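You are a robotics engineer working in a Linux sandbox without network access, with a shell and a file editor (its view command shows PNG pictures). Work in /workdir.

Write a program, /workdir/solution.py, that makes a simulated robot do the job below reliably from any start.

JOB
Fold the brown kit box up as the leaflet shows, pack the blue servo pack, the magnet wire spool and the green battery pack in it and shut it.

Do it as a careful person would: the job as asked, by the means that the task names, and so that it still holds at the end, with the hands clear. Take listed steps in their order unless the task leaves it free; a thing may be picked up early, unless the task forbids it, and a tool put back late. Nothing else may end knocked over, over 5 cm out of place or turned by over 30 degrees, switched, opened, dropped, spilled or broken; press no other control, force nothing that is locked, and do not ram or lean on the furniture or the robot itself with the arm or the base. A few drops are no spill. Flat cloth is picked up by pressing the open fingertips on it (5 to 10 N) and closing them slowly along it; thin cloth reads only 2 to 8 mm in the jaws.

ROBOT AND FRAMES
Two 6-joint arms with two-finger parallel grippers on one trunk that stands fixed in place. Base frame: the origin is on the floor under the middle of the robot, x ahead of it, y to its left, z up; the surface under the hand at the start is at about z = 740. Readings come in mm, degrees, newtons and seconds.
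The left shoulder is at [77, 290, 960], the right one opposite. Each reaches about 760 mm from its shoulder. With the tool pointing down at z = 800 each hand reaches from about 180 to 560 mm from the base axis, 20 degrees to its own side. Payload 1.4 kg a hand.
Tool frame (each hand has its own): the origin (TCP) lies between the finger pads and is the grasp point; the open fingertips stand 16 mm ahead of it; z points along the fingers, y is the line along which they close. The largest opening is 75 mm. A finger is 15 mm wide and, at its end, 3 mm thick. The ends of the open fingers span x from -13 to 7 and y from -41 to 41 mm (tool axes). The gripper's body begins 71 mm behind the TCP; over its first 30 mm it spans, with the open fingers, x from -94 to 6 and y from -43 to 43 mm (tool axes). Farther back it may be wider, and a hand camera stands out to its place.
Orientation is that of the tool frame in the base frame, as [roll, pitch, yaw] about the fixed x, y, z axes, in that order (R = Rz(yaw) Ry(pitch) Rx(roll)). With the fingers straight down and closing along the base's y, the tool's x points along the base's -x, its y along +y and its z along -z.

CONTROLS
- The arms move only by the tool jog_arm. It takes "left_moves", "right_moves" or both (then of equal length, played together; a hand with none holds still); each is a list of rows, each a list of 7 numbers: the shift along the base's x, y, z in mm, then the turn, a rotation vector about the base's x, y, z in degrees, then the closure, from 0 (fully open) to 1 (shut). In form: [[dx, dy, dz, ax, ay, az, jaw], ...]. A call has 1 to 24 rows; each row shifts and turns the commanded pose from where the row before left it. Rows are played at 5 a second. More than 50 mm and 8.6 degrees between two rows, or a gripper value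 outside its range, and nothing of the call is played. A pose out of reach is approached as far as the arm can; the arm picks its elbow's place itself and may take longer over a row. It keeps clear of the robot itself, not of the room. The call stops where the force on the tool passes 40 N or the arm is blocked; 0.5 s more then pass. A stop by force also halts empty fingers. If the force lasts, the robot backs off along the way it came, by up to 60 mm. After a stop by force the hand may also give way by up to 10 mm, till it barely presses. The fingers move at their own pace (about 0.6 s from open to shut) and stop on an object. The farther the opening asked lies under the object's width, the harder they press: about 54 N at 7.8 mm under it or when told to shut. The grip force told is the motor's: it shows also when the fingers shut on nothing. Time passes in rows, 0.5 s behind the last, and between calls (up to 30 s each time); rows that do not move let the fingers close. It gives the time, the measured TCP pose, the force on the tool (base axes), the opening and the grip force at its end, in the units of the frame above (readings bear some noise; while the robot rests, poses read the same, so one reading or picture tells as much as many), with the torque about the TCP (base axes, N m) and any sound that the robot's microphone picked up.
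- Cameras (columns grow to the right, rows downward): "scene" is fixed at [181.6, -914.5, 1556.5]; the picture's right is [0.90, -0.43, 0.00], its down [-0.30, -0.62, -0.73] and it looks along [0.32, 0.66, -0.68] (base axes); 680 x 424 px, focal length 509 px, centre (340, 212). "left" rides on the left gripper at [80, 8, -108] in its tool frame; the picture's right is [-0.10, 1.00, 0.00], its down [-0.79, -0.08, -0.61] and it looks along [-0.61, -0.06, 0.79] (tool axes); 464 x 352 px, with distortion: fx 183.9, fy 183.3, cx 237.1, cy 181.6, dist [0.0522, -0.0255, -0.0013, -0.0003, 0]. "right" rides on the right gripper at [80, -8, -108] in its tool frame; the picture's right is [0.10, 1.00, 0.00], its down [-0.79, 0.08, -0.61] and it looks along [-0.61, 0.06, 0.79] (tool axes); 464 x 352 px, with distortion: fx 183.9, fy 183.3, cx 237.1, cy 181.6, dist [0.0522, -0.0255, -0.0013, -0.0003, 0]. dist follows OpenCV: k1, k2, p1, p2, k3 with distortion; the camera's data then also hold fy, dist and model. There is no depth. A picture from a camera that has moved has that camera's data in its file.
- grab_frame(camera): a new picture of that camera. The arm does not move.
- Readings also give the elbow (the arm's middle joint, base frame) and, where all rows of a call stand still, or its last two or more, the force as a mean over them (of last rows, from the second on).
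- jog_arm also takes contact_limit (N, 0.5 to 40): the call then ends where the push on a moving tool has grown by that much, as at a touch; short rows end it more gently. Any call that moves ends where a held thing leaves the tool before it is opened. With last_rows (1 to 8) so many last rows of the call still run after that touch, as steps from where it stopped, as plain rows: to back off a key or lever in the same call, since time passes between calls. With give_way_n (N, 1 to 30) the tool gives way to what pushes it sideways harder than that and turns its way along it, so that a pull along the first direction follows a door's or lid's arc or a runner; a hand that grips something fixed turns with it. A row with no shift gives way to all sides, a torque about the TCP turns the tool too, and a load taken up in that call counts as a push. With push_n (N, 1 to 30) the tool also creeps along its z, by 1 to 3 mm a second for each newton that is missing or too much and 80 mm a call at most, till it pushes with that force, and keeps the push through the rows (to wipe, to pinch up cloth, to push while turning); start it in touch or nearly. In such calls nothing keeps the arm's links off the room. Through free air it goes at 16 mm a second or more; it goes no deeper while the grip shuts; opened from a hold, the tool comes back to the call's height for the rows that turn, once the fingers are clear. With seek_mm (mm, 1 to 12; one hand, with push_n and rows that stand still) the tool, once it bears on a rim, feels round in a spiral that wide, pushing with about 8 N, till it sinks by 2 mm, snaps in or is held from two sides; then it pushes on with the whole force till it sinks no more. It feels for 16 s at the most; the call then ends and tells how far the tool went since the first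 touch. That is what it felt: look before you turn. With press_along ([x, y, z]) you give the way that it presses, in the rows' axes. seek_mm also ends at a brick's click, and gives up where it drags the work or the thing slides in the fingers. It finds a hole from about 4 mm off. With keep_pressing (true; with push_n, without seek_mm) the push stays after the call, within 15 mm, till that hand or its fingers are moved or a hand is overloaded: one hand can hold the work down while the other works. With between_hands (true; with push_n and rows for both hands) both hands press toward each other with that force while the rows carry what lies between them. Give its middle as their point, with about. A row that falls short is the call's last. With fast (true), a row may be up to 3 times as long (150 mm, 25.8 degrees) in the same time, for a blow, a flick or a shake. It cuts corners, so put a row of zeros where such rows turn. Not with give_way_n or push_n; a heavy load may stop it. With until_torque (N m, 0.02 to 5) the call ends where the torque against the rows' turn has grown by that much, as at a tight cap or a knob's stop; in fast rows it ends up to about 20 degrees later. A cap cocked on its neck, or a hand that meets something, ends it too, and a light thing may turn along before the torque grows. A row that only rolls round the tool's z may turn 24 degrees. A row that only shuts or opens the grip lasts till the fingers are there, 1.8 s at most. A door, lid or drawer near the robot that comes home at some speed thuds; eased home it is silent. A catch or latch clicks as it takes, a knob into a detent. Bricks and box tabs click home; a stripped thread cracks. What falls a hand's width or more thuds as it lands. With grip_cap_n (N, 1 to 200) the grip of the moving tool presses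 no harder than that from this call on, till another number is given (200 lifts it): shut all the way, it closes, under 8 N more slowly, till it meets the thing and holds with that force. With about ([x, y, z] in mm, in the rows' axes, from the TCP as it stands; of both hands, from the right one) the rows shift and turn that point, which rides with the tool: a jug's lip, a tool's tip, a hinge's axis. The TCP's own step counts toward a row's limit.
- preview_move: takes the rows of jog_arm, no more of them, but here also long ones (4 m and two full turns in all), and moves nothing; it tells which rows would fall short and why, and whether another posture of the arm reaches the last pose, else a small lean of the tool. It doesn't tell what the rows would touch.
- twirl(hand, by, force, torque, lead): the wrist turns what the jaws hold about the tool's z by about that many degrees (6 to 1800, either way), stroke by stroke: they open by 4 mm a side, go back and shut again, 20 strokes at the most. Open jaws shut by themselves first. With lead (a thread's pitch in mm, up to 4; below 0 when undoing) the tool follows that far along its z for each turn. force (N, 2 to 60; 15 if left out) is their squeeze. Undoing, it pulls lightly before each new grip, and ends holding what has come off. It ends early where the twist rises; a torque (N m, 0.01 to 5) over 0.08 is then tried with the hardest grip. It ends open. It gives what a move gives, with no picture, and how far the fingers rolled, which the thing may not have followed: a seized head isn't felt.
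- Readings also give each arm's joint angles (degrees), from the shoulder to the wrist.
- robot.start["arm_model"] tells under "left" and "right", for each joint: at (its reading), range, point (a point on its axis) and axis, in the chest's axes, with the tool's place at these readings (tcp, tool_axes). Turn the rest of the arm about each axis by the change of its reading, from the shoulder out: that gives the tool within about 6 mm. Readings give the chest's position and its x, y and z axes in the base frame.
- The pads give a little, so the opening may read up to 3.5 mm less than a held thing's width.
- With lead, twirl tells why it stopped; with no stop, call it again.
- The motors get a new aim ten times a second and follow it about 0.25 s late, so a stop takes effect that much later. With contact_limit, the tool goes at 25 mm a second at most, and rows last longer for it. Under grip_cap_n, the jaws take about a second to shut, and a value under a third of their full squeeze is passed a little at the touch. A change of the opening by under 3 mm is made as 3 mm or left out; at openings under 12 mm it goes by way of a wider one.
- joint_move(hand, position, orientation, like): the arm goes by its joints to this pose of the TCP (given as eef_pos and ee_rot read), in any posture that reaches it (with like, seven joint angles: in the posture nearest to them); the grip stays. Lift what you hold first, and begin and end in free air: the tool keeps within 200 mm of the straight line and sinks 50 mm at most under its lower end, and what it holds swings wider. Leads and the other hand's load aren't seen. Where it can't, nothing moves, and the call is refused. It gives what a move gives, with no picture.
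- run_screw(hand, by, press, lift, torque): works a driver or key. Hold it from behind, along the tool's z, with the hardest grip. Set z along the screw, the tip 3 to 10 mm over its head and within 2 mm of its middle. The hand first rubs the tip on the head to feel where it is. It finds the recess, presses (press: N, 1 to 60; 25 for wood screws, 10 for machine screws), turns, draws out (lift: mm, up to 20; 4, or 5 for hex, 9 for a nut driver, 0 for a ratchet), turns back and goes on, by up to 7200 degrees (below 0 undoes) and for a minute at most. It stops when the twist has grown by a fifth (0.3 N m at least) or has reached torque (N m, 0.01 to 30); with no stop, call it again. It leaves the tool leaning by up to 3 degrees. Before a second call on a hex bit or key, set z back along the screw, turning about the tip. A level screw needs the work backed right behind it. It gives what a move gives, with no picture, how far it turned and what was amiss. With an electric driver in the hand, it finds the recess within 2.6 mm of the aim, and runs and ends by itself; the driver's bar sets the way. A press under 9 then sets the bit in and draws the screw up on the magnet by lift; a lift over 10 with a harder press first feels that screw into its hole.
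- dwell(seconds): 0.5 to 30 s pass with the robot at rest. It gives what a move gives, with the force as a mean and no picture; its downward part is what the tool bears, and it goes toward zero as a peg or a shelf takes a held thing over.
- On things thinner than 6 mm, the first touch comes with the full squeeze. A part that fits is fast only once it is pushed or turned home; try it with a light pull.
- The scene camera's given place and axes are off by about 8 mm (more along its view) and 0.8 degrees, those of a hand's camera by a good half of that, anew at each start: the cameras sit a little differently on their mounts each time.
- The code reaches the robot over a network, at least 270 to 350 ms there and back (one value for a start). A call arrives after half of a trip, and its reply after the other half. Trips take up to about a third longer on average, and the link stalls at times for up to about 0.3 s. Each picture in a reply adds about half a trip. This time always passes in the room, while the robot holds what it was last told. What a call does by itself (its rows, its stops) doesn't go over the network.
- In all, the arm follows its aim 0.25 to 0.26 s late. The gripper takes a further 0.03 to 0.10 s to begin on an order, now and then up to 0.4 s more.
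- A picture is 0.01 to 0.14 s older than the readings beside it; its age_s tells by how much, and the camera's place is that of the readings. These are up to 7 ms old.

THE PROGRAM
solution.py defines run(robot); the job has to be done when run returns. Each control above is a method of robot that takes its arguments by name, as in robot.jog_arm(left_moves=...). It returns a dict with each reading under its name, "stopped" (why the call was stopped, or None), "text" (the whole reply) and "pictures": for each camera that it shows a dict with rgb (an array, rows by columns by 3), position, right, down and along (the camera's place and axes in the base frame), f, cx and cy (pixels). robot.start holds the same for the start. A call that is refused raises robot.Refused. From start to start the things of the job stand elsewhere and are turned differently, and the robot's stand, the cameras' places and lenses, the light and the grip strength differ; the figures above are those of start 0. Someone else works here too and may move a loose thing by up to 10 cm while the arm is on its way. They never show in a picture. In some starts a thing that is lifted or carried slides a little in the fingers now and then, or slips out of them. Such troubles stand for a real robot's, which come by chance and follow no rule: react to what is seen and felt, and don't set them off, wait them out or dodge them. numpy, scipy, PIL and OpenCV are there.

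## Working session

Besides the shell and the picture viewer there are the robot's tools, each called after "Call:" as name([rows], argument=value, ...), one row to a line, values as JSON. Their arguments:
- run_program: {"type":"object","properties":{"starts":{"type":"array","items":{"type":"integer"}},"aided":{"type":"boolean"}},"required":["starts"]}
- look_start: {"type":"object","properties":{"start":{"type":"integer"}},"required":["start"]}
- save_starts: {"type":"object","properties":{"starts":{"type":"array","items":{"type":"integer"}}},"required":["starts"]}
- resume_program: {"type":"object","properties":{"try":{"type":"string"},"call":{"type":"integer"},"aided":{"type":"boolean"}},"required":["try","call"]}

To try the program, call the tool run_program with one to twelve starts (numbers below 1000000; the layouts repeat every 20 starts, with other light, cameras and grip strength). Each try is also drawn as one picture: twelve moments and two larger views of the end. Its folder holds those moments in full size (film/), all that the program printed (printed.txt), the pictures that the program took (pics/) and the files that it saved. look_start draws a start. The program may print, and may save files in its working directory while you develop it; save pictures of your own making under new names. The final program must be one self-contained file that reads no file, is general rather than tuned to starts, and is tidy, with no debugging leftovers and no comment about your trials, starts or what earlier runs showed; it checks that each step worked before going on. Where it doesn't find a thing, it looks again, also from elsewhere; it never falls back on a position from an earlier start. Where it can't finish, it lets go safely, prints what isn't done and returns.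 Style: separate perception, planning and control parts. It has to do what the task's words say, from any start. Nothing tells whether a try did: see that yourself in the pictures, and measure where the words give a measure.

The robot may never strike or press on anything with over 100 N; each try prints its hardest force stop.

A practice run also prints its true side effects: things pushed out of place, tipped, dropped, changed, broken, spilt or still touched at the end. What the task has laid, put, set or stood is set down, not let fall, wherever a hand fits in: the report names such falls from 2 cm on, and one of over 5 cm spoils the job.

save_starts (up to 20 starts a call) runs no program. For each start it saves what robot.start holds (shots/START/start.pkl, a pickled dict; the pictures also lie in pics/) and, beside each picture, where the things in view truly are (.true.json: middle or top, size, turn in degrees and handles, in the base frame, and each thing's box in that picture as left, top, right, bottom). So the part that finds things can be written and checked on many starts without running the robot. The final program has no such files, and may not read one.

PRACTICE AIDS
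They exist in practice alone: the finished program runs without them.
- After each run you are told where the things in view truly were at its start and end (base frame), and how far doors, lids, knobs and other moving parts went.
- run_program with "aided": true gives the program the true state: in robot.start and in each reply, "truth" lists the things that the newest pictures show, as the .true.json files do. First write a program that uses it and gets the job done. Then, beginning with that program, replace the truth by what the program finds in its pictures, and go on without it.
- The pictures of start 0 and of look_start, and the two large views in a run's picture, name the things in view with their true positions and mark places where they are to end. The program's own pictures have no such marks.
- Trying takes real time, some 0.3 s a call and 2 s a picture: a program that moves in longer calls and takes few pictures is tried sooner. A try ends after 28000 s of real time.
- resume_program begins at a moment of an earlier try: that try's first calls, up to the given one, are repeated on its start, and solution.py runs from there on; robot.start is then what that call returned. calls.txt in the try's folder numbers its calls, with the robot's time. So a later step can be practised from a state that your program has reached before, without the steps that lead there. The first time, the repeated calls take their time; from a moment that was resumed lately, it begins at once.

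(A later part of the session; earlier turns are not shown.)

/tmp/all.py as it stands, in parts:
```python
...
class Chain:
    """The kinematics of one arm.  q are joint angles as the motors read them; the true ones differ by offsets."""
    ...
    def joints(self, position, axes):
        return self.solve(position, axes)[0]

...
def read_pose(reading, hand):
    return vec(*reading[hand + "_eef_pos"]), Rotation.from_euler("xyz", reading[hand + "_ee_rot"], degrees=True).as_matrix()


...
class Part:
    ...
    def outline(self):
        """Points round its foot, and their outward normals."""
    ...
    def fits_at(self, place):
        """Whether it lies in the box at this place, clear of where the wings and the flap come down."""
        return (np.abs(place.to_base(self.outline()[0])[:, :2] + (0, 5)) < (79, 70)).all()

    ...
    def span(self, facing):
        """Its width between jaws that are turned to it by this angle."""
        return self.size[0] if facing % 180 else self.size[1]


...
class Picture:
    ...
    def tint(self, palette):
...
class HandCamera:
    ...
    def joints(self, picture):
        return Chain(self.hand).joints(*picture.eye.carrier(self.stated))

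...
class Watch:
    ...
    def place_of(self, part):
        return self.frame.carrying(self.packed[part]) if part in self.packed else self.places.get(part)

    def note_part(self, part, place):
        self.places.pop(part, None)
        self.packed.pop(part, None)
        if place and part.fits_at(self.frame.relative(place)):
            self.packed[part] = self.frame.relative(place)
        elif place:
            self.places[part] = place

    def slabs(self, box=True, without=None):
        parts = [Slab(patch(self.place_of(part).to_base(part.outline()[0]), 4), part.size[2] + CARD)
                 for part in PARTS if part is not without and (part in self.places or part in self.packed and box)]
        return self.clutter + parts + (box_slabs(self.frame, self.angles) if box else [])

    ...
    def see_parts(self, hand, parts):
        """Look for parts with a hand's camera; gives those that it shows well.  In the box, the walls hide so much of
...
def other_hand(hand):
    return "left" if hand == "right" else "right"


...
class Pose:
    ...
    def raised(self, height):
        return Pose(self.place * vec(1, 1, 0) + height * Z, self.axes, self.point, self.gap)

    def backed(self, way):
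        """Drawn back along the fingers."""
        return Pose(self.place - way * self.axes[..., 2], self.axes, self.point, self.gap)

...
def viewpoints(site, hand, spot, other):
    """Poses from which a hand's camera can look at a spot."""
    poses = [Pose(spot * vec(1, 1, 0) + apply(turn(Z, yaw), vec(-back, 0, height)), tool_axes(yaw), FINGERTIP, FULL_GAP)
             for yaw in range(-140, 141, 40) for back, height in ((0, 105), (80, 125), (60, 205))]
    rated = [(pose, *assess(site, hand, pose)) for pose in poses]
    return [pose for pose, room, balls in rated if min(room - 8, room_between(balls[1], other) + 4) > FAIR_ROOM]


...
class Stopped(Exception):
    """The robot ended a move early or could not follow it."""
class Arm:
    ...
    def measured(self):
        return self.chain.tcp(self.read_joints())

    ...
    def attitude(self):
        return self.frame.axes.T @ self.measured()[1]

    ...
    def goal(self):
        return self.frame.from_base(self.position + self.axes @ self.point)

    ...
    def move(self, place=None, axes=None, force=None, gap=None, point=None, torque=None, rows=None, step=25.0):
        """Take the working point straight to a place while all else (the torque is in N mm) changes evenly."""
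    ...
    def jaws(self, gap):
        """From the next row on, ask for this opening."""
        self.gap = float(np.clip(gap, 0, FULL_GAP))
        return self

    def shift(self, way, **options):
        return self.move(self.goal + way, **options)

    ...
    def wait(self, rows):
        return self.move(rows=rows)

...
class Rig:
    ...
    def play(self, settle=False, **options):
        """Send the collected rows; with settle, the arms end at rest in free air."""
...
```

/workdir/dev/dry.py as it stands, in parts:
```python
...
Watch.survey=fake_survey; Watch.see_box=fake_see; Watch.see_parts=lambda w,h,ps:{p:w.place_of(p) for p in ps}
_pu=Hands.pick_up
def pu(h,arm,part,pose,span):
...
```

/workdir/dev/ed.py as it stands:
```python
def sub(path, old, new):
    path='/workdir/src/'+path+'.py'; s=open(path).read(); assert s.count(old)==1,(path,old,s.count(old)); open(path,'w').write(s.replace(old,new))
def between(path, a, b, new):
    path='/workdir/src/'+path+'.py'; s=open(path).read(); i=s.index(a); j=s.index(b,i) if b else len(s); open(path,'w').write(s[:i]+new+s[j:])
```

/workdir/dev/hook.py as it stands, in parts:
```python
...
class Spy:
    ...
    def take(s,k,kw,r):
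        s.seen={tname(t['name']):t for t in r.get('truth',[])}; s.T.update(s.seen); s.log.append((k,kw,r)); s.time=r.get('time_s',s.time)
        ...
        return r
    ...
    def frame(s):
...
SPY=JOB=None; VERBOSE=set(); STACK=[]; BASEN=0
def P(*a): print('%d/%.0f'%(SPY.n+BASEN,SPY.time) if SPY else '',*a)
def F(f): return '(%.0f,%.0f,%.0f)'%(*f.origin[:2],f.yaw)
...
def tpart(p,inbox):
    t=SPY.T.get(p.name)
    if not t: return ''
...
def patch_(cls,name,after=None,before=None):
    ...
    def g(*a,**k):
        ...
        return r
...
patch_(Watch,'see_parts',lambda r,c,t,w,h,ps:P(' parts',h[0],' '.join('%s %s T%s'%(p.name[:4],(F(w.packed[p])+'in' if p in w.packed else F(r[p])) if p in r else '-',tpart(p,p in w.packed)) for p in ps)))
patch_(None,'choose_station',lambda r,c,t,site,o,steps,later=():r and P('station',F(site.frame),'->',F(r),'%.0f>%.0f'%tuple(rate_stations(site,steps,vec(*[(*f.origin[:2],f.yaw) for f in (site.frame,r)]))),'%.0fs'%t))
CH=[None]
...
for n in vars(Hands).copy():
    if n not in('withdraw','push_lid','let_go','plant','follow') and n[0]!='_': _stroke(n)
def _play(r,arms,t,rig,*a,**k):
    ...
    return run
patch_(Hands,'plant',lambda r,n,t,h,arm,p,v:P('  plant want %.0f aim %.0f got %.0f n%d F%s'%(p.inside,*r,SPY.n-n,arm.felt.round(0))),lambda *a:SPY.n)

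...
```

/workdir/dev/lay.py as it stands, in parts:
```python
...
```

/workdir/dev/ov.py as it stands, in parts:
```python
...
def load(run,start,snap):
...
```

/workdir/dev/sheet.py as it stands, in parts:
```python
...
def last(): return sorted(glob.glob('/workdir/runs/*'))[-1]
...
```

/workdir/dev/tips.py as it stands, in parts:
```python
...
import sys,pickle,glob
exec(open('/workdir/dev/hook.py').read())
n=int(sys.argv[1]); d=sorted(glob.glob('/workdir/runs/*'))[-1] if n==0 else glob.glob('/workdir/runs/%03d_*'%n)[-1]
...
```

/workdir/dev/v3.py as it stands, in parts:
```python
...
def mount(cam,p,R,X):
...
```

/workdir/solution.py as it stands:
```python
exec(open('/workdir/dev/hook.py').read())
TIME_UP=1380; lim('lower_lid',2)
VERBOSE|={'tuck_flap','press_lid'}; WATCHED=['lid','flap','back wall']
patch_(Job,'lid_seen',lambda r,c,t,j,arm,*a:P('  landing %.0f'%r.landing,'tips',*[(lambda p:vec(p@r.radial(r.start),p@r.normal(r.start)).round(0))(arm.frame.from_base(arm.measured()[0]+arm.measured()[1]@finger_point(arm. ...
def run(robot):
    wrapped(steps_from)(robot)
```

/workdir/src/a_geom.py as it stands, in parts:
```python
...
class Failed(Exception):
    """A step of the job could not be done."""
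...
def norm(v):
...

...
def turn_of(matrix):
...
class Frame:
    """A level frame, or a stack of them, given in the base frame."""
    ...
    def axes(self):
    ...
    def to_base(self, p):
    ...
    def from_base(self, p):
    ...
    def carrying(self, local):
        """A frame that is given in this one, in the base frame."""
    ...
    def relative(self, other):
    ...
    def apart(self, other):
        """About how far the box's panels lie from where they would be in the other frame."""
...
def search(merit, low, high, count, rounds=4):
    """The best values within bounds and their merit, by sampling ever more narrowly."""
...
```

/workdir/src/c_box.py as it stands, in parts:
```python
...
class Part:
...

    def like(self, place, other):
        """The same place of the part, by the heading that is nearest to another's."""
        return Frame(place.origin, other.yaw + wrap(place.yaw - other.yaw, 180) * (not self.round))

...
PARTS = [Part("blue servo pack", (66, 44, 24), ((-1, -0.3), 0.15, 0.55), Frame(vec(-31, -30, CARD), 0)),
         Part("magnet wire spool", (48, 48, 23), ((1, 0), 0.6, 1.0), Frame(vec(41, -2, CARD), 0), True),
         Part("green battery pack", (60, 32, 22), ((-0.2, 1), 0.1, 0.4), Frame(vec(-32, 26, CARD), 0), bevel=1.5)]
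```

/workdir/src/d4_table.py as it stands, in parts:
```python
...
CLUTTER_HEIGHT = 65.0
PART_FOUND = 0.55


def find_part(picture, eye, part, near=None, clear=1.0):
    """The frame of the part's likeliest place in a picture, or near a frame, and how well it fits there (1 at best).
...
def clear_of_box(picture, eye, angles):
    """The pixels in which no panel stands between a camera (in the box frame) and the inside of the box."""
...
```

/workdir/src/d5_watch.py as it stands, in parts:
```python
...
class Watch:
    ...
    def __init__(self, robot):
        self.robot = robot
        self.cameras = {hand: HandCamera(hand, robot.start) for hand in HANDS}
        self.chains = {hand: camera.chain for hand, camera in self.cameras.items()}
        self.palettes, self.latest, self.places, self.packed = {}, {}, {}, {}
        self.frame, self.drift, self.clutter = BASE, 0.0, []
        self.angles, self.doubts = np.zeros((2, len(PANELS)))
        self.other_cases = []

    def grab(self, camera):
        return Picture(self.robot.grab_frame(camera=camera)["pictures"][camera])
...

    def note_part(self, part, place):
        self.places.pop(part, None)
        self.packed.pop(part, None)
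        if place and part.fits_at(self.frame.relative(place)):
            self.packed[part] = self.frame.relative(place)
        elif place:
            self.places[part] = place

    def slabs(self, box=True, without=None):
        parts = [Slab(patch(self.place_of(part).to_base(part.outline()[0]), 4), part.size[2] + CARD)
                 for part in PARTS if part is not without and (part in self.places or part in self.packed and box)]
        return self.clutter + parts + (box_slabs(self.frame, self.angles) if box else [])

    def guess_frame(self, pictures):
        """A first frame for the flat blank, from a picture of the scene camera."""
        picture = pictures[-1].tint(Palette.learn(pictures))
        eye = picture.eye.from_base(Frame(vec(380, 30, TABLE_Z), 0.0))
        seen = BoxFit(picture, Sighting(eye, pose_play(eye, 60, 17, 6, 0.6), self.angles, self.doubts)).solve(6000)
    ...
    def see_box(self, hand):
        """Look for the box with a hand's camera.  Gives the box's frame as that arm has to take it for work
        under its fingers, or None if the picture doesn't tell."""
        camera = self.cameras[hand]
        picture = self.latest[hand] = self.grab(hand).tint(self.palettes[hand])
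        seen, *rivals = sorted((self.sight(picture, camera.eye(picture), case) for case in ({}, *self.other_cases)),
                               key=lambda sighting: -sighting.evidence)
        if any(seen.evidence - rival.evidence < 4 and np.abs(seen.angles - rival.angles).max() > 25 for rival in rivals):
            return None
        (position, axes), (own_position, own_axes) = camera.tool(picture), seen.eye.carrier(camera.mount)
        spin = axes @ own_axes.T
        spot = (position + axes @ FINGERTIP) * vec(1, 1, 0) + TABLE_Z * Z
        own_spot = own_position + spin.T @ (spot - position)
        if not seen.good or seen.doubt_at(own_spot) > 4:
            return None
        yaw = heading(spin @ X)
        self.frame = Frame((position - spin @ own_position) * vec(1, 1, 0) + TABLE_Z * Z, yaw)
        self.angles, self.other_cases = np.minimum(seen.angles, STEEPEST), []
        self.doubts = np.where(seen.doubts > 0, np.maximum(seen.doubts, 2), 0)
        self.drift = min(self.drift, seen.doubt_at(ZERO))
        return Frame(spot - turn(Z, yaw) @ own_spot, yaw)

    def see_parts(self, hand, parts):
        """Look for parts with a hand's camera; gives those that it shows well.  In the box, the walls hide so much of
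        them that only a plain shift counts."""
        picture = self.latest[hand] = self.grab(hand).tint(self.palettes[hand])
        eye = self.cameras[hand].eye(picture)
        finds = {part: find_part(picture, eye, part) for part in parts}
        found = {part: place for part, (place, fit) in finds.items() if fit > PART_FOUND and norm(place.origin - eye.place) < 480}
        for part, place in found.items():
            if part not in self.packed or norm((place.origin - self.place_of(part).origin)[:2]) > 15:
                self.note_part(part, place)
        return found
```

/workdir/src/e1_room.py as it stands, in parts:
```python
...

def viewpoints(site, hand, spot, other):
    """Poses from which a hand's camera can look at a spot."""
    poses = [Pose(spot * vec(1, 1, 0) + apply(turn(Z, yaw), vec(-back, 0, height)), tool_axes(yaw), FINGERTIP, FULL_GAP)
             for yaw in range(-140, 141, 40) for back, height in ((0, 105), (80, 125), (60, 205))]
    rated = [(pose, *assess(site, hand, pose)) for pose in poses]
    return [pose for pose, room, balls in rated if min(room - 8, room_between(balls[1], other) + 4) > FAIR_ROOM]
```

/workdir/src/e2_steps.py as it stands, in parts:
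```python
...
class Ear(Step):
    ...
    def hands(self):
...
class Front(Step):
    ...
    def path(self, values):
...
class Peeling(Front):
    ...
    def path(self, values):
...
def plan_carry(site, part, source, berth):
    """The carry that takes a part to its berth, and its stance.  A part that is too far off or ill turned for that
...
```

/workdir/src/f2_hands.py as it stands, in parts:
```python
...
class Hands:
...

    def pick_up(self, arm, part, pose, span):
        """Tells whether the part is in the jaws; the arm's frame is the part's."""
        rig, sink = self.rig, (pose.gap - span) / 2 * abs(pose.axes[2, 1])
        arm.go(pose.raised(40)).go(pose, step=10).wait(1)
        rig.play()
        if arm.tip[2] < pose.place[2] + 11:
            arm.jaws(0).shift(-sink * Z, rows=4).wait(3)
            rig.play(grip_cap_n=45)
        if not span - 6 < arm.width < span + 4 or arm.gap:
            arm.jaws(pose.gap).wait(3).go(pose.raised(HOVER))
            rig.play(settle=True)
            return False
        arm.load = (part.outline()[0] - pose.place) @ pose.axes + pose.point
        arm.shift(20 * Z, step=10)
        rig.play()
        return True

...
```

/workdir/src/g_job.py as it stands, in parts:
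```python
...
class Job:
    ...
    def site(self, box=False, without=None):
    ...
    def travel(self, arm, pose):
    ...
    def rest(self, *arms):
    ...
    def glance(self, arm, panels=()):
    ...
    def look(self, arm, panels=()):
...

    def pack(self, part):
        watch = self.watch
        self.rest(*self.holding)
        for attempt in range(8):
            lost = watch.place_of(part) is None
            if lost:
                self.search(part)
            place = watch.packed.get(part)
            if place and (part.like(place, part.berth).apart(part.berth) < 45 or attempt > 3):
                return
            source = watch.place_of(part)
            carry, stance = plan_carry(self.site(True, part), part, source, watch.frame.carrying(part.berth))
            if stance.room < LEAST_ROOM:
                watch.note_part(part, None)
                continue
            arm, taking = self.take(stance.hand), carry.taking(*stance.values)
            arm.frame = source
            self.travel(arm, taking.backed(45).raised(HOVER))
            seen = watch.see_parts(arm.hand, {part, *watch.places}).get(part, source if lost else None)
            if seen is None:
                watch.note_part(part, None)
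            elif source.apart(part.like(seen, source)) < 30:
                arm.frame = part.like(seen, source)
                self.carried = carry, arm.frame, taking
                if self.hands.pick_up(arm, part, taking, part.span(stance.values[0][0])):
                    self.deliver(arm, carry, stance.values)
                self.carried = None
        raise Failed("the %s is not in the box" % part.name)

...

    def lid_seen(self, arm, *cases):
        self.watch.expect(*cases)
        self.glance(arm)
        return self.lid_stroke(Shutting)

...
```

```bash
cd /workdir; for s in 1 19; do echo == $s; awk '/snapshot 5/,/snapshot 8/' runs/083_start$s/out.txt | cut -c1-170 | grep -v "see [lr]"; done; python - <<'EOF'
import sys; sys.path.insert(0,'/workdir/dev')
from ov import *
for s,a,b in((1,484,512),(19,434,457)):
    w,out=load(83,str(s),5); log=pickle.load(open('runs/083_start%d/log.pkl'%s,'rb'))
    for i in range(a,b):
        k,kw,r=log[i]
        if k!='jog_arm': continue
        h='left' if kw.get('left_moves') else 'right'; p,ax=w.cameras[h].chain.tcp(Chain(h).joints(*read_pose(r,h)))
        print(s,i,h[0],len(kw[h+'_moves']),(p+ax@FINGERTIP-740*Z).round(0),'w%.0f'%r[h+'_gripper_width'],vec(*r[h+'_contact_force']).round(0),[(t['centre'],t.get('yaw')) for t in r['truth'] if t['name'][:4]==('blue' if s==1 else 'gree')])
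EOF
```

```text
== 1
488/1118 == snapshot 5
490/1123  parts r gree - T(516,-204,-10) blue (552,12,24) T(550,15,24) magn (558,-76,51) T(555,-72,-3)
490/1123 PICK_UP blue servo pack r [0, 0] 25 -0 0 1 2 0 room 2 44
494/1132 STOP ('stopped in row 5 (right hand): the held thing left the tool; the commanded pose is now the measured one',)
494/1132 LETGO
495/1132  parts r blue (515,16,26) T(513,17,24)
503/1152  parts l gree - T(516,-204,-10) blue (514,17,25) T(513,17,24) magn (557,-73,74) T(555,-72,-3)
503/1152 PICK_UP blue servo pack l [0, 0] 19 2 -2 -0 3 -2 room 10 44
507/1160  parts l gree - T(516,-204,-10) blue (513,15,25) T(513,17,24) magn (557,-77,-56) T(555,-72,-3)
507/1160 PICK_UP blue servo pack l [0, 0] 18 3 2 0 3 -2 room 10 44
512/1171 SET_DOWN  l [0, 0] 18 3 2 0 3 -2 room 10
515/1177  parts l blue (-31,-27,-2)in T(-33,-28,-4)
515/1177 == snapshot 6
518/1186  parts r gree - T(516,-204,-10) magn (557,-77,68) T(555,-72,-3)
518/1186 PICK_UP magnet wire spool r [0, 0] 27 1 36 -0 -0 -6 room 24 48
523/1196 SET_DOWN  r [0, 0] 27 1 36 -0 -0 -6 room 24
526/1202  parts r magn (41,-2,-6)in T(35,-3,10)
526/1202 == snapshot 7
528/1208  parts r gree (513,-206,-11) T(516,-204,-10)
528/1208 PICK_UP green battery pack r [0, 0] 2 -1 4 1 -1 -2 room 9 32
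533/1220 SET_DOWN  r [0, 0] 2 -1 4 1 -1 -2 room 9
536/1227  parts r gree (-32,25,-2)in T(-35,30,-2)
536/1227 == snapshot 8
== 19
412/980 == snapshot 5
414/987  parts l gree - T(576,8,-69) blue (615,185,58) T(616,181,58) magn (565,94,100) T(566,89,81)
414/987 PICK_UP blue servo pack l [180, 0] -11 -7 -0 1 1 -5 room 7 44
419/1000 SET_DOWN  l [180, 0] -11 -7 -0 1 1 -5 room 7
422/1006  parts l blue - T(-34,-30,175)
422/1006 == snapshot 6
424/1011  parts l gree (578,1,-69) T(576,8,-69) magn (568,83,-77) T(566,89,81)
424/1011 PICK_UP magnet wire spool l [0, 0] 27 0 -171 -0 -0 7 room 24 48
429/1023 SET_DOWN  l [0, 0] 27 0 -171 -0 -0 7 room 24
432/1030  parts l magn (41,-2,7)in T(30,-3,157)
432/1030 == snapshot 7
434/1036  parts l gree (581,2,-69) T(576,8,-69)
434/1036 PICK_UP green battery pack l [0, 0] 39 -1 -1 4 -8 0 room 24 32
438/1046 STOP ('stopped in row 7 (left hand): the held thing left the tool; the commanded pose is now the measured one',)
438/1046 LETGO
439/1046  parts l gree (523,20,-56) T(518,26,-56)
444/1059  parts l gree (521,23,-57) T(518,26,-56)
444/1059 PICK_UP green battery pack l [0, 0] 20 -1 1 -1 2 -13 room 24 32
448/1068 SET_DOWN  l [0, 0] 20 -1 1 -1 2 -13 room 24
451/1073  parts l gree (453,64,-70) T(451,65,-69)
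453/1077  parts l gree (450,65,-69) T(451,65,-69)
453/1077 PICK_UP green battery pack l [0, 0] 3 0 -1 -1 -1 -1 room 10 32
458/1088 SET_DOWN  l [0, 0] 3 0 -1 -1 -1 -1 room 10
461/1094  parts l gree (-33,25,-1)in T(-34,28,-1)
461/1094 == snapshot 8
1 484 r 5 [342. -26. 165.] w0 [-4. -4.  0.] [([550.0, 15.0, 752.0], 24.0)]
1 485 r 15 [ 385. -231.  156.] w0 [-1.  0. -2.] [([550.0, 15.0, 752.0], 24.0)]
1 487 l 5 [348.  41.  74.] w0 [ 0. -1. -2.] [([550.0, 15.0, 752.0], 24.0)]
1 488 l 13 [284. 347. 170.] w75 [4. 0. 0.] [([550.0, 15.0, 752.0], 24.0)]
1 489 r 13 [529.   3.  78.] w68 [-7. -3. -0.] [([550.0, 15.0, 752.0], 24.0)]
1 491 r 7 [553.  14.   5.] w68 [0. 0. 1.] [([550.0, 15.0, 752.0], 24.0)]
1 492 r 7 [553.  14.   4.] w43 [0. 1. 3.] [([549.0, 16.0, 752.0], 25.0)]
1 493 r 2 [547.   9.   9.] w43 [ 0.  0. -4.] [([543.0, 12.0, 755.0], 25.0)]
1 494 r 13 [470.  32.  84.] w0 [-1. -0. -0.] [([513.0, 17.0, 752.0], 24.0)]
1 496 r 8 [459.  28. 116.] w16 [-2. -2. -1.] [([513.0, 17.0, 752.0], 24.0)]
1 497 r 14 [334.  39. 101.] w75 [6. 7. 1.] [([513.0, 17.0, 752.0], 24.0)]
1 499 r 17 [ 286. -344.  172.] w75 [ 4. -0.  1.] [([513.0, 17.0, 752.0], 24.0)]
1 500 l 16 [502.   4.  87.] w68 [-2.  1.  0.] [([513.0, 17.0, 752.0], 24.0)]
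1 502 l 3 [501.   8.  83.] w68 [ 1. -1.  2.] [([513.0, 17.0, 752.0], 24.0)]
1 504 l 7 [517.  12.  17.] w68 [ 0. -1.  2.] [([513.0, 17.0, 752.0], 24.0)]
1 505 l 8 [515.  14.  78.] w68 [-0. -1. -1.] [([513.0, 17.0, 752.0], 24.0)]
1 506 l 3 [499.  11.  69.] w68 [ 6. -4. -0.] [([513.0, 17.0, 752.0], 24.0)]
1 508 l 7 [515.  12.  16.] w68 [-0. -2.  2.] [([513.0, 17.0, 752.0], 24.0)]
1 509 l 7 [514.  13.  12.] w44 [-2.  1.  3.] [([514.0, 14.0, 752.0], 24.0)]
1 510 l 2 [512.  16.  22.] w44 [-1.  1. -3.] [([511.0, 16.0, 760.0], 24.0)]
1 511 l 11 [311.   0.  76.] w44 [ 4. -3. -1.] [([313.0, 4.0, 814.0], 9.0)]
19 435 l 7 [581.   1.   5.] w57 [-0.  1.  4.] [([576.0, 8.0, 751.0], -69.0)]
19 436 l 7 [581.  -0.   5.] w32 [-1.  0.  4.] [([576.0, 8.0, 751.0], -69.0)]
19 437 l 3 [581.   1.  17.] w32 [ 1. -0. -2.] [([575.0, 9.0, 760.0], -69.0)]
19 438 l 10 [477.  51.  68.] w0 [-1. -0. -1.] [([518.0, 26.0, 751.0], -56.0)]
19 440 l 10 [475.  62. 105.] w16 [-6.  3. -0.] [([518.0, 26.0, 751.0], -56.0)]
19 441 l 9 [306. -31. 106.] w74 [ 2. -4. -1.] [([518.0, 26.0, 751.0], -56.0)]
19 443 l 10 [516.  35.  73.] w56 [-8.  5.  0.] [([518.0, 26.0, 751.0], -56.0)]
19 445 l 7 [523.  24.   7.] w56 [ 1. -1.  1.] [([518.0, 26.0, 751.0], -56.0)]
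19 446 l 7 [522.  24.   5.] w32 [ 0. -0.  3.] [([519.0, 27.0, 751.0], -56.0)]
19 447 l 2 [519.  26.  18.] w32 [ 0.  0. -3.] [([515.0, 29.0, 762.0], -56.0)]
19 448 l 6 [455.  64.  72.] w32 [ 3. -2. -2.] [([451.0, 65.0, 818.0], -69.0)]
19 449 l 10 [453.  64.   4.] w32 [ 0. -0.  6.] [([450.0, 65.0, 751.0], -69.0)]
19 450 l 11 [456.  63.  85.] w42 [-0. -1. -2.] [([451.0, 65.0, 751.0], -69.0)]
19 452 l 6 [452.  72.  71.] w56 [-6.  4.  0.] [([451.0, 65.0, 751.0], -69.0)]
19 454 l 7 [451.  68.   4.] w56 [-0.  1.  1.] [([451.0, 65.0, 751.0], -69.0)]
19 455 l 7 [449.  68.   2.] w32 [ 3. -2.  3.] [([450.0, 65.0, 751.0], -69.0)]
19 456 l 2 [450.  68.  21.] w32 [ 1. -0. -3.] [([450.0, 65.0, 768.0], -69.0)]
```

```bash
cd /workdir; cat > /tmp/e3.py <<'EOF'
exec(open('/workdir/dev/ed.py').read())
sub('d4_table','PART_FOUND = 0.55\n','PART_FOUND, PART_GLIMPSED = 0.55, 0.25    # a part that lies flat fits at least so well; a tilted one, between the two\n')
sub('c_box','''    def like(self, place, other):''','''    def room_to(self, place, other):
        """About how far it lies, at this place in the box, from another part's berth."""
        foot, out = self.outline()
        points = place.from_base(other.berth.to_base(other.outline()[0]))
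        return ((points[:, None] - foot) * out).sum(-1).max(1).min()

    def like(self, place, other):''')
sub('c_box','vec(41, -2, CARD)','vec(41, 2, CARD)')
sub('d5_watch','''        self.other_cases = []

    def grab''','''        self.other_cases, self.askew, self.sighted = [], set(), None

    def grab''')
between('d5_watch','    def note_part(','    def slabs(','''    def note_part(self, part, place):
        self.places.pop(part, None)
        self.packed.pop(part, None)
        self.askew.discard(part)
        inside = place and self.frame.relative(place)
        if place and (np.abs(inside.origin[:2]) < (80, 70)).all():
            self.packed[part] = Frame(vec(*inside.origin[:2], CARD), inside.yaw)
        elif place:
            self.places[part] = place

    def seated(self, part):
        """Whether a part lies flat in the box, and in the way of neither the lid nor the parts that are still to come."""
        place = self.packed.get(part)
        return (place and part not in self.askew and part.fits_at(place)
                and all(part.room_to(place, other) > 8 for other in PARTS if other not in self.packed))

''')
sub('d5_watch','''        seen, *rivals = sorted(''','''        self.sighted = camera.eye(picture).from_base(self.frame)
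        seen, *rivals = sorted(''')
sub('d5_watch','''        self.angles, self.other_cases = np.minimum(seen.angles, STEEPEST), []
''','''        self.angles, self.other_cases, self.sighted = np.minimum(seen.angles, STEEPEST), [], seen.eye
''')
between('d5_watch','    def see_parts(',None,'''    def see_parts(self, hand, parts):
        """Look for parts with a hand's camera; gives those that it shows well."""
        picture = self.latest[hand] = self.grab(hand).tint(self.palettes[hand])
        eye = self.cameras[hand].eye(picture)
        finds = {part: find_part(picture, eye, part) for part in parts}
        found = {part: place for part, (place, fit) in finds.items() if fit > PART_FOUND and norm(place.origin - eye.place) < 480}
        for part, place in found.items():
            self.note_part(part, place)
        return found

    def find_packed(self, hand, part):
        """A packed part's frame in the box's, and its fit, in the picture that see_box took last."""
        picture, eye = self.latest[hand], self.sighted
        place, fit = find_part(picture, eye.to_base(BASE), part, BASE.carrying(self.packed[part]), clear_of_box(picture, eye, self.angles))
        return BASE.relative(place), fit

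    def see_load(self, hand, part, source, grip):
        """The middle of a carried part's foot, in the tool frame.  The part shows just as it would at its source with the
        tool at the pose of the grip."""
        picture = self.grab(hand).tint(self.palettes[hand])
        place, fit = find_part(picture, self.cameras[hand].mount.on(*grip), part, source)
        return ((place if fit > 0.4 else source).origin - grip[0]) @ grip[1] * vec(1, 0, 1)
''')
sub('e1_room','''def viewpoints(site, hand, spot, other):
    """Poses from which a hand's camera can look at a spot."""''','''def viewpoints(site, hand, spot, other, stands=((0, 105), (80, 125), (60, 205))):
    """Poses from which a hand's camera can look at a spot, with the fingertips so far back from it and so high."""''')
sub('e1_room','for back, height in ((0, 105), (80, 125), (60, 205))]','for back, height in stands]')
between('f2_hands','    def pick_up(',None,'''    def descend(self, arm, pose):
        """Lower the hand to a pose, with an allowance for how far it is off just above the parts."""
        arm.go(pose.raised(max(arm.goal[2], 34))).go(pose.raised(34), step=18).wait(1)
        self.rig.play()
        arm.move(pose.place + np.clip(arm.goal - arm.tip, -9, 9), step=7).move(force=-1.5 * Z).wait(2)
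        self.rig.play()

    def pick_up(self, arm, part, pose, span):
        """Gives the tool's pose at the grip if the part is in the jaws; the arm's frame is the part's."""
        rig, sink = self.rig, (pose.gap - span) / 2 * abs(pose.axes[2, 1])
        self.descend(arm, pose)
        if arm.tip[2] < pose.place[2] + 11:
            arm.jaws(0).shift(-sink * Z, force=ZERO, rows=4).wait(3)
            rig.play(grip_cap_n=45)
        if not span - 6 < arm.width < span + 4 or arm.gap:
            arm.jaws(pose.gap).wait(3).go(pose.raised(HOVER))
            rig.play(settle=True)
            return None
        grip = arm.measured()
        arm.load = (part.outline()[0] - pose.place) @ pose.axes + pose.point
        arm.shift(20 * Z, step=10)
        rig.play()
        return grip

    def set_down(self, arm, pose):
        self.descend(arm, pose)
        if arm.tip[2] > pose.place[2] + 13:
            arm.go(pose.raised(HOVER), step=18)
            self.rig.play()
            raise Stopped("the part has come down on something")
        arm.load = NOTHING
        arm.jaws(pose.gap + 8).move(force=ZERO).wait(3).shift((HOVER + 10 - arm.goal[2]) * Z, step=18)
        self.rig.play(settle=True)
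''')
between('g_job','    def pack(self','    def lid_seen(','''    def look_inside(self, arm, part):
        """Find a part in the box; if it doesn't show as lying flat, also from right above.  Gives its frame as the arm
        has to take it."""
        watch, arm.frame = self.watch, self.watch.frame
        self.glance(arm)
        place, fit = watch.find_packed(arm.hand, part)
        poses = viewpoints(self.site(box=True), arm.hand, place.origin, self.rig[other_hand(arm.hand)].balls, [(-35, 110)])
        for pose in sorted(poses, key=lambda pose: norm(turn_of(pose.axes @ arm.attitude.T)))[:3:2]:
            if fit < PART_FOUND:
                self.travel(arm, pose)
                self.glance(arm)
                place, fit = max((place, fit), watch.find_packed(arm.hand, part), key=lambda find: find[1])
        watch.note_part(part, watch.frame.carrying(place) if fit > PART_GLIMPSED else None)
        if fit < PART_FOUND:
            watch.askew.add(part)
        return arm.frame.carrying(place) if fit > PART_GLIMPSED else None

    def pack(self, part):
        watch = self.watch
        self.rest(*self.holding)
        for attempt in range(8):
            lost = watch.place_of(part) is None
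            if lost:
                self.search(part)
            if watch.seated(part):
                return
            source, inside = watch.place_of(part), part in watch.packed
            carry, stance = plan_carry(self.site(True, part), part, source, watch.frame.carrying(part.berth))
            if inside and (attempt > 3 or stance.room < 0):
                return
            if stance.room < LEAST_ROOM:
                watch.note_part(part, None)
                continue
            arm, taking = self.take(stance.hand), carry.taking(*stance.values)
            arm.frame = source
            self.travel(arm, taking.backed(45).raised(HOVER))
            seen = self.look_inside(arm, part) if inside else watch.see_parts(arm.hand, {part, *watch.places}).get(part, lost and source)
            if not seen:
                watch.note_part(part, None)
            elif source.apart(part.like(seen, source)) < 30:
                arm.frame = part.like(seen, source)
                self.carried = carry, arm.frame, taking
                grip = self.hands.pick_up(arm, part, taking, part.span(stance.values[0][0]))
                if grip:
                    self.deliver(arm, carry, stance.values, grip)
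                self.carried = None
        raise Failed("the %s is not in the box" % part.name)

    def deliver(self, arm, carry, values, grip):
        """Set the part down by where it is seen to sit in the jaws; into the box, by where that is seen from above it."""
        watch, part, setting, arrival = self.watch, carry.part, carry.setting(*values), carry.arrival(*values)
        source, berth, arm.frame = arm.frame, watch.frame.relative(carry.target), carry.target
        self.travel(arm, setting.raised(HOVER))
        for _ in range(3 if norm(berth.origin) < 70 else 0):
            aimed = arm.frame
            self.look(arm)
            arm.frame = arm.frame.carrying(berth)
            if arm.frame.apart(aimed) < 15:
                break
            self.travel(arm, setting.raised(HOVER))
        foot = setting.place + setting.axes @ (watch.see_load(arm.hand, part, source, grip) - setting.point)
        setting.place = setting.place + (arrival.origin - foot) * vec(1, 1, 0)
        self.hands.set_down(arm, setting)
        watch.note_part(part, arm.frame.carrying(arrival))
        if part in watch.packed:
            self.look_inside(arm, part)
        else:
            watch.see_parts(arm.hand, [part])

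''')
EOF
python /tmp/e3.py; python - <<'EOF'
s=open('/workdir/dev/hook.py').read()
s=s.replace("patch_(None,'choose_station'","patch_(Watch,'find_packed',lambda r,c,t,w,h,p:P(' inside',p.name[:4],F(r[0]),'fit %.2f'%r[1],'T'+tpart(p,True)))\npatch_(Watch,'see_load',lambda r,c,t,*a:P(' load',r.round(0)))\npatch_(None,'choose_station'",1)
s=s.replace("'plant','follow')","'plant','follow','descend')")
s=s.replace("patch_(Hands,'plant',","patch_(Hands,'squeeze_front',lambda r,n,t,h,arm,*a:P('  squeezed',r,'n%d w%.1f'%(SPY.n-n,arm.width),arm.tip.round(0)),lambda *a:SPY.n)\npatch_(Hands,'tuck_front',lambda r,*a:P('  clicked',r))\npatch_(Hands,'plant',",1)
open('/workdir/dev/hook.py','w').write(s)
s=open('/workdir/dev/dry.py').read()
s=s.replace("_pu=Hands.pick_up","Watch.find_packed=lambda w,h,p:(w.packed[p],0.5 if p.round and not HIT.get(I,0)>3 and [HIT.__setitem__(I,HIT.get(I,0)+1)] else .8); HIT={}\nWatch.see_load=lambda w,h,p,src,g:(src.origin-g[0])@g[1]*vec(1,0,1)\n_pu=Hands.pick_up")
open('/workdir/dev/dry.py','w').write(s)
EOF
(timeout 400 python dev/dry.py "[12]" > /tmp/d12.txt 2>&1 &) ; for s in 13 9 17; do echo == $s; awk '/snapshot 0/,/snapshot 1/' runs/083_start$s/out.txt | cut -c1-150; done | head -190
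```

```text
== 13
22/47 == snapshot 0
25/59  see r m1.00/68 (420,84,-2) z-0 T(409,86,-2) 
25/59 PINCH_UP flap r 0 -15 8 room 24
26/63   plant want 12 aim 12 got 10 n1 F[ 2.  2. 20.]
30/71  see r m1.00/70 (419,82,-2) z-0 T(409,84,-2) flap 18/21(5)
32/74  see r m1.00/88 (415,84,-2) z-1 T(409,84,-2) flap 19/21(4)
34/77  see r m1.00/65 (418,84,-2) z-0 T(409,84,-2) 
34/77 PINCH_UP flap r 0 -10 8 room 24
35/81   plant want 28 aim 28 got 27 n1 F[ 1.  2. 21.]
39/89  see r m1.00/66 (420,82,-2) z-1 T(409,82,-2) flap 52/54(2)
39/89 station (420,82,-2) -> (421,105,21) -2>15 2s
41/94  see r m1.00/69 (419,80,-2) z-1 T(409,82,-2) 
41/94 TOW  r ['flap', (52.0), 0] -2 -6 room 24
44/106  see r m1.00/69 (424,102,20) z+1 T(417,101,20) flap 52/54(2)
44/106 station (424,102,20) -> (421,99,23) 9>15 2s
46/111  see r m1.00/67 (427,100,20) z+1 T(417,101,20) 
46/111 TOW  r ['flap', (52.0), 0] -3 -9 room 24
49/122  see r m1.00/67 (425,97,23) z+1 T(417,96,23) flap 52/54(2)
49/122 station (425,97,23) -> (422,94,26) 8>15 2s
51/126  see r m1.00/65 (428,95,23) z+1 T(417,96,23) 
51/126 TOW  r ['flap', (52.0), 0] -4 -11 room 24
54/137  see r m1.00/67 (427,93,26) z+1 T(419,92,26) flap 52/54(2)
54/137 station (427,93,26) -> (415,109,21) 9>16 2s
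56/142  see r m1.00/67 (429,91,25) z+1 T(419,92,26) 
56/142 TOW  r ['flap', (52.0), 0] -3 -12 room 24
59/153  see r m1.00/64 (422,102,21) z+1 T(413,101,22) flap 51/54(2)
62/161  see l m1.00/74 (419,104,22) z+1 T(413,101,22) 
62/161 PINCH_UP far side l 180 42 6 room 17
63/165   plant want 12 aim 12 got 11 n1 F[ 4. -4. 22.]
67/173  see l m1.00/79 (423,104,21) z+1 T(417,101,21) fs 1/0(9)
69/178  see l m1.00/89 (425,102,21) z+3 T(417,101,21) fs -3/0(3)
69/178 station (425,102,21) -> (422,99,24) 8>15 2s
72/188  see r m1.00/64 (427,102,21) z+0 T(417,101,21) 
72/188 TOW  r ['flap', (51.0), 0] -2 -10 room 24
75/198  see r m1.00/67 (427,100,24) z+1 T(417,100,24) flap 52/54(2)
75/198 station (427,100,24) -> (423,97,27) 9>16 2s
77/204  see r m1.00/66 (428,99,24) z+1 T(417,100,24) 
77/204 TOW  r ['flap', (52.0), 0] -5 -12 room 24
80/215  see r m1.00/65 (429,95,27) z+1 T(419,95,27) flap 52/54(2)
80/215 station (429,95,27) -> (419,106,26) 9>17 2s
82/220  see r m1.00/63 (430,95,26) z+1 T(419,95,27) 
82/220 TOW  r ['flap', (52.0), 0] -5 -13 room 24
85/230  see r m1.00/64 (427,101,25) z+1 T(418,99,25) flap 52/54(2)
85/230 station (427,101,25) -> (415,109,21) 10>16 3s
87/236  see r m1.00/67 (428,98,25) z+0 T(418,99,25) 
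87/236 TOW  r ['flap', (52.0), 0] -3 -12 room 24
90/246  see r m1.00/66 (421,101,22) z+1 T(412,100,22) flap 52/54(2)
93/254  see l m1.00/74 (418,103,22) z+1 T(412,100,22) 
93/254 PINCH_UP far side l 180 43 6 room 17
94/258   plant want 12 aim 12 got 13 n1 F[ 2. -3. 19.]
98/266  see l m1.00/81 (423,103,21) z+1 T(417,101,21) fs -1/0(9)
100/271  see l m1.00/89 (425,101,21) z+3 T(417,101,21) fs -3/0(3)
100/271 station (425,101,21) -> (422,99,24) 8>14 3s
103/281  see r m1.00/64 (427,101,20) z+0 T(417,101,21) 
103/281 TOW  r ['flap', (52.0), 0] -2 -10 room 24
106/292  see r m1.00/67 (427,95,24) z+1 T(418,95,24) flap 52/54(2)
106/292 station (427,95,24) -> (415,103,19) 8>15 2s
108/297  see r m1.00/66 (428,94,24) z+1 T(418,95,24) 
108/297 TOW  r ['flap', (52.0), 0] -4 -10 room 24
111/308  see r m1.00/65 (419,94,19) z+1 T(409,92,19) flap 52/54(2)
111/308 station (419,94,19) -> (421,105,21) 8>15 2s
113/314  see r m1.00/68 (419,91,18) z-0 T(409,92,19) 
113/314 TOW  r ['flap', (52.0), 0] -2 -6 room 24
116/324  see r m1.00/67 (426,98,21) z+1 T(418,98,21) flap 52/54(2)
116/324 station (426,98,21) -> (421,113,29) 7>18 2s
118/329  see r m1.00/61 (428,97,20) z+1 T(418,98,21) 
118/329 TOW  r ['flap', (52.0), 0] -6 -15 room 24
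121/341  see r m1.00/65 (426,107,29) z+2 T(417,105,29) flap 51/54(2)
124/349  see l m1.00/72 (424,108,29) z+1 T(417,105,29) 
124/349 PINCH_UP far side l 180 44 7 room 20
125/352   plant want 12 aim 12 got 11 n1 F[ 1.  0. 19.]
129/360  see l m1.00/80 (426,109,29) z+1 T(420,107,29) fs 3/0(8)
131/365  see l m1.00/88 (429,107,29) z+2 T(420,107,29) fs -3/0(3)
133/370  see l m1.00/74 (426,108,29) z+1 T(420,107,29) 
133/370 PINCH_UP far side l 180 45 7 room 20
134/373   plant want 12 aim 12 got 14 n1 F[ 4. -4. 19.]
138/381  see l m1.00/72 (428,109,29) z+2 T(422,107,29) fs 24/23(5)
140/385  see l m1.00/95 (428,106,28) z+2 T(422,107,29) fs 22/23(2)
142/389  see l m1.00/65 (428,110,29) z+1 T(422,107,29) 
142/389 PINCH_UP far side l 180 42 6 room 19
143/393   plant want 20 aim 20 got 23 n1 F[-2.  1. 19.]
147/401  see l m0.98/63 (428,108,29) z+2 T(422,105,29) fs 49/48(2)
149/404  see l m1.00/64 (429,109,29) z+2 T(422,105,29) 
149/404 PINCH_UP far side l 180 45 7 room 19
150/408   plant want 32 aim 32 got 33 n1 F[-0.  0. 19.]
156/421  see l m1.00/66 (429,107,29) z+2 T(422,105,29) fs 80/80(2) ffe -2/-2(2) fbe -1/-3(6)
158/425  see l m0.94/48 (429,107,29) z+1 T(422,105,29) fbe -0/-3(3)
158/425 PINCH_UP far side l 180 43 6 room 19
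160/432   plant want 49 aim 46 got 48 n2 F[ 1. -3. 21.]
165/445  see l m0.99/71 (429,106,29) z+2 T(423,104,28) fs 86/86(2) ffe -9/-10(2) fbe -10/-10(4)
167/449  see l m1.00/64 (430,99,29) z+1 T(423,104,28) fbe -10(2)
167/449 PINCH_UP near side l 0 -24 8 room 24
168/453   plant want 12 aim 12 got 9 n1 F[ 2. -2. 22.]
172/461  see l m1.00/66 (429,99,29) z+1 T(421,104,29) ns 14/12(8)
174/465  see l m1.00/121 (429,104,29) z+2 T(421,104,29) ns 14/12(2)
176/470  see l m1.00/63 (429,99,29) z+1 T(421,104,29) 
176/470 PINCH_UP near side l 0 -22 8 room 24
177/474   plant want 18 aim 18 got 15 n1 F[ 1. -0. 21.]
181/482  see l m1.00/61 (435,103,29) z+1 T(427,107,29) ns 32/31(4)
183/485  see l m1.00/61 (435,104,29) z+1 T(427,107,29) 
183/485 PINCH_UP near side l 0 -29 9 room 24
184/489   plant want 24 aim 24 got 22 n1 F[-1.  0. 21.]
188/498  see l m0.99/60 (435,103,29) z+0 T(427,107,29) ns 57/58(2)
190/500  see l m0.98/57 (435,103,29) z-0 T(427,107,29) 
190/500 PINCH_UP near side l 0 -29 9 room 24
191/504   plant want 37 aim 37 got 37 n1 F[ 0. -1. 22.]
197/519  see l m0.97/62 (435,104,29) z+0 T(426,107,29) ns 81/81(2) nfe -3/-3(2) nbe -3/-4(3)
199/522  see l m0.99/51 (434,103,29) z+1 T(426,107,29) 
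199/522 PINCH_UP near side l 0 -28 9 room 24
200/525   plant want 50 aim 50 got 52 n1 F[ 1. -1. 20.]
205/538  see l m0.97/67 (434,103,29) z+1 T(426,107,29) ns 86/86(2) nfe -8/-9(2) nbe -9/-9(3)
205/538 == snapshot 1
== 9
22/47 == snapshot 0
25/61  see r m1.00/66 (503,119,-14) z+2 T(501,121,-14) 
25/61 PINCH_UP flap r 0 -34 28 room 19
26/64   plant want 12 aim 12 got 10 n1 F[-1. -1. 22.]
30/72  see r m0.98/63 (499,113,-14) z+2 T(498,115,-14) flap 6/7(5)
32/76  see r m1.00/88 (495,111,-14) z-1 T(498,115,-14) flap 5/7(4)
34/81  see r m1.00/76 (496,114,-14) z+0 T(498,115,-14) flap 7/7(4)
36/85  see r m0.98/60 (499,115,-14) z+1 T(498,115,-14) 
36/85 PINCH_UP flap r 0 -30 27 room 21
37/89   plant want 12 aim 12 got 9 n1 F[-2. -2. 25.]
41/97  see r m1.00/63 (500,111,-14) z+2 T(499,113,-14) flap 18/20(4)
43/100  see r m0.99/86 (496,109,-14) z-1 T(499,113,-14) flap 18/20(3)
45/104  see r m0.98/59 (499,113,-14) z+1 T(499,113,-14) 
45/104 PINCH_UP flap r 0 -29 26 room 21
46/108   plant want 28 aim 28 got 26 n1 F[-2.  1. 23.]
50/117  see r m0.99/67 (501,113,-14) z+1 T(500,113,-14) flap 52/54(2)
50/117 station (501,113,-14) -> (404,86,18) -44>16 2s
52/123  see r m1.00/68 (497,111,-14) z-1 T(500,113,-14) 
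52/123 TOW  r ['flap', (52.0), 0] 0 -0 room 24
56/138  see r m1.00/72 (410,84,18) z-0 T(417,85,18) flap 52/54(2)
59/146  see l m1.00/72 (413,86,18) z-2 T(417,85,18) 
59/146 PINCH_UP far side l 180 45 7 room 17
60/150   plant want 12 aim 12 got 11 n1 F[-2.  2. 18.]
64/158  see l m1.00/75 (419,86,17) z-2 T(421,85,17) fs 16/1(8)
66/162  see l m1.00/93 (420,80,17) z+1 T(421,85,17) fs 6/1(4)
66/162 station (420,80,17) -> (404,86,18) 6>16 2s
70/176  see r m1.00/71 (415,83,17) z-1 T(421,85,17) 
70/176 TOW  r ['flap', (52.0), 0] -0 -1 room 24
73/186  see r m1.00/71 (409,77,18) z-0 T(416,78,17) flap 52/54(2)
76/194  see l m1.00/70 (413,79,17) z-1 T(416,78,17) 
76/194 PINCH_UP far side l 180 45 6 room 17
77/198   plant want 12 aim 12 got 14 n1 F[-1. -2. 19.]
81/206  see l m1.00/71 (424,79,15) z-1 T(425,78,16) fs 20/1(7)
83/211  see l m1.00/90 (421,78,16) z-0 T(425,78,16) fs 1/1(3)
83/211 station (421,78,16) -> (404,86,18) 5>16 2s
86/221  see r m1.00/71 (419,76,16) z-1 T(425,78,16) 
86/221 TOW  r ['flap', (52.0), 0] -0 -1 room 24
89/232  see r m1.00/70 (413,78,17) z+0 T(419,79,17) flap 53/54(2)
89/232 station (413,78,17) -> (404,86,18) 7>16 2s
91/237  see r m1.00/70 (415,75,16) z-1 T(419,79,17) 
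91/237 TOW  r ['flap', (53.0), 0] 0 -0 room 24
94/248  see r m1.00/72 (409,79,18) z+0 T(416,81,18) flap 53/54(2)
97/256  see l m1.00/71 (413,81,18) z-1 T(416,81,18) 
97/256 PINCH_UP far side l 180 43 6 room 17
98/260   plant want 12 aim 12 got 11 n1 F[ 1. -2. 20.]
102/268  see l m1.00/71 (417,79,18) z-0 T(417,79,18) fs 23/20(5)
104/272  see l m1.00/93 (416,74,17) z+0 T(417,79,18) fs 20/20(2)
104/272 station (416,74,17) -> (404,86,18) 6>16 3s
108/286  see r m1.00/70 (412,76,18) z-1 T(417,79,18) 
108/286 TOW  r ['flap', (53.0), 0] -0 -1 room 24
111/301  see r m1.00/71 (410,76,18) z+0 T(415,77,18) flap 53/54(2)
114/309  see l m0.99/66 (412,78,18) z-1 T(415,77,18) 
114/309 PINCH_UP far side l 180 45 5 room 17
115/313   plant want 20 aim 20 got 18 n1 F[-5.  3. 20.]
119/321  see l m1.00/69 (414,77,18) z-0 T(416,76,18) fs 41/40(3)
119/321 station (414,77,18) -> (404,86,18) 7>16 2s
121/327  see l m0.99/47 (417,74,18) z+0 T(416,76,18) 
121/327 TOW  l ['far side', (41.0), 180] 3 -9 room 24
124/337  see l m0.99/45 (409,74,19) z+0 T(408,75,19) fs 41/40(3)
126/340  see l m1.00/63 (405,75,19) z-1 T(408,75,19) 
126/340 PINCH_UP far side l 180 45 6 room 18
127/344   plant want 28 aim 28 got 29 n1 F[ 1.  0. 18.]
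132/356  see l m0.94/63 (406,76,19) z-1 T(409,74,19) fs 77/76(2) ffe 0/-0(2) fbe 0/0(12)
134/359  see l m1.00/49 (407,76,19) z-1 T(409,74,19) fbe 4/0(4)
134/359 PINCH_UP far side l 180 45 7 room 18
135/363   plant want 47 aim 47 got 50 n1 F[-2.  1. 20.]
141/380  see l m0.97/60 (405,75,19) z-1 T(409,74,19) fs 85/84(2) ffe -7/-9(2) fbe 4/-9(12)
143/384  see l m1.00/62 (403,70,19) z+1 T(409,74,19) fbe -9/-9(2)
143/384 PINCH_UP near side l 0 1 12 room 23
146/393   plant want 12 aim 15 got 11 n3 F[-2.  1. 27.]
150/402  see l m0.98/63 (405,68,20) z+1 T(409,74,19) ns 21/22(8)
152/406  see l m1.00/116 (403,74,20) z+1 T(409,74,19) ns 21/22(2)
154/411  see l m1.00/60 (403,69,19) z+1 T(409,74,19) 
154/411 PINCH_UP near side l 0 2 11 room 24
157/420   plant want 20 aim 22 got 19 n3 F[-1.  1. 28.]
161/429  see l m0.99/59 (406,68,19) z+1 T(410,75,19) ns 43/45(3)
```

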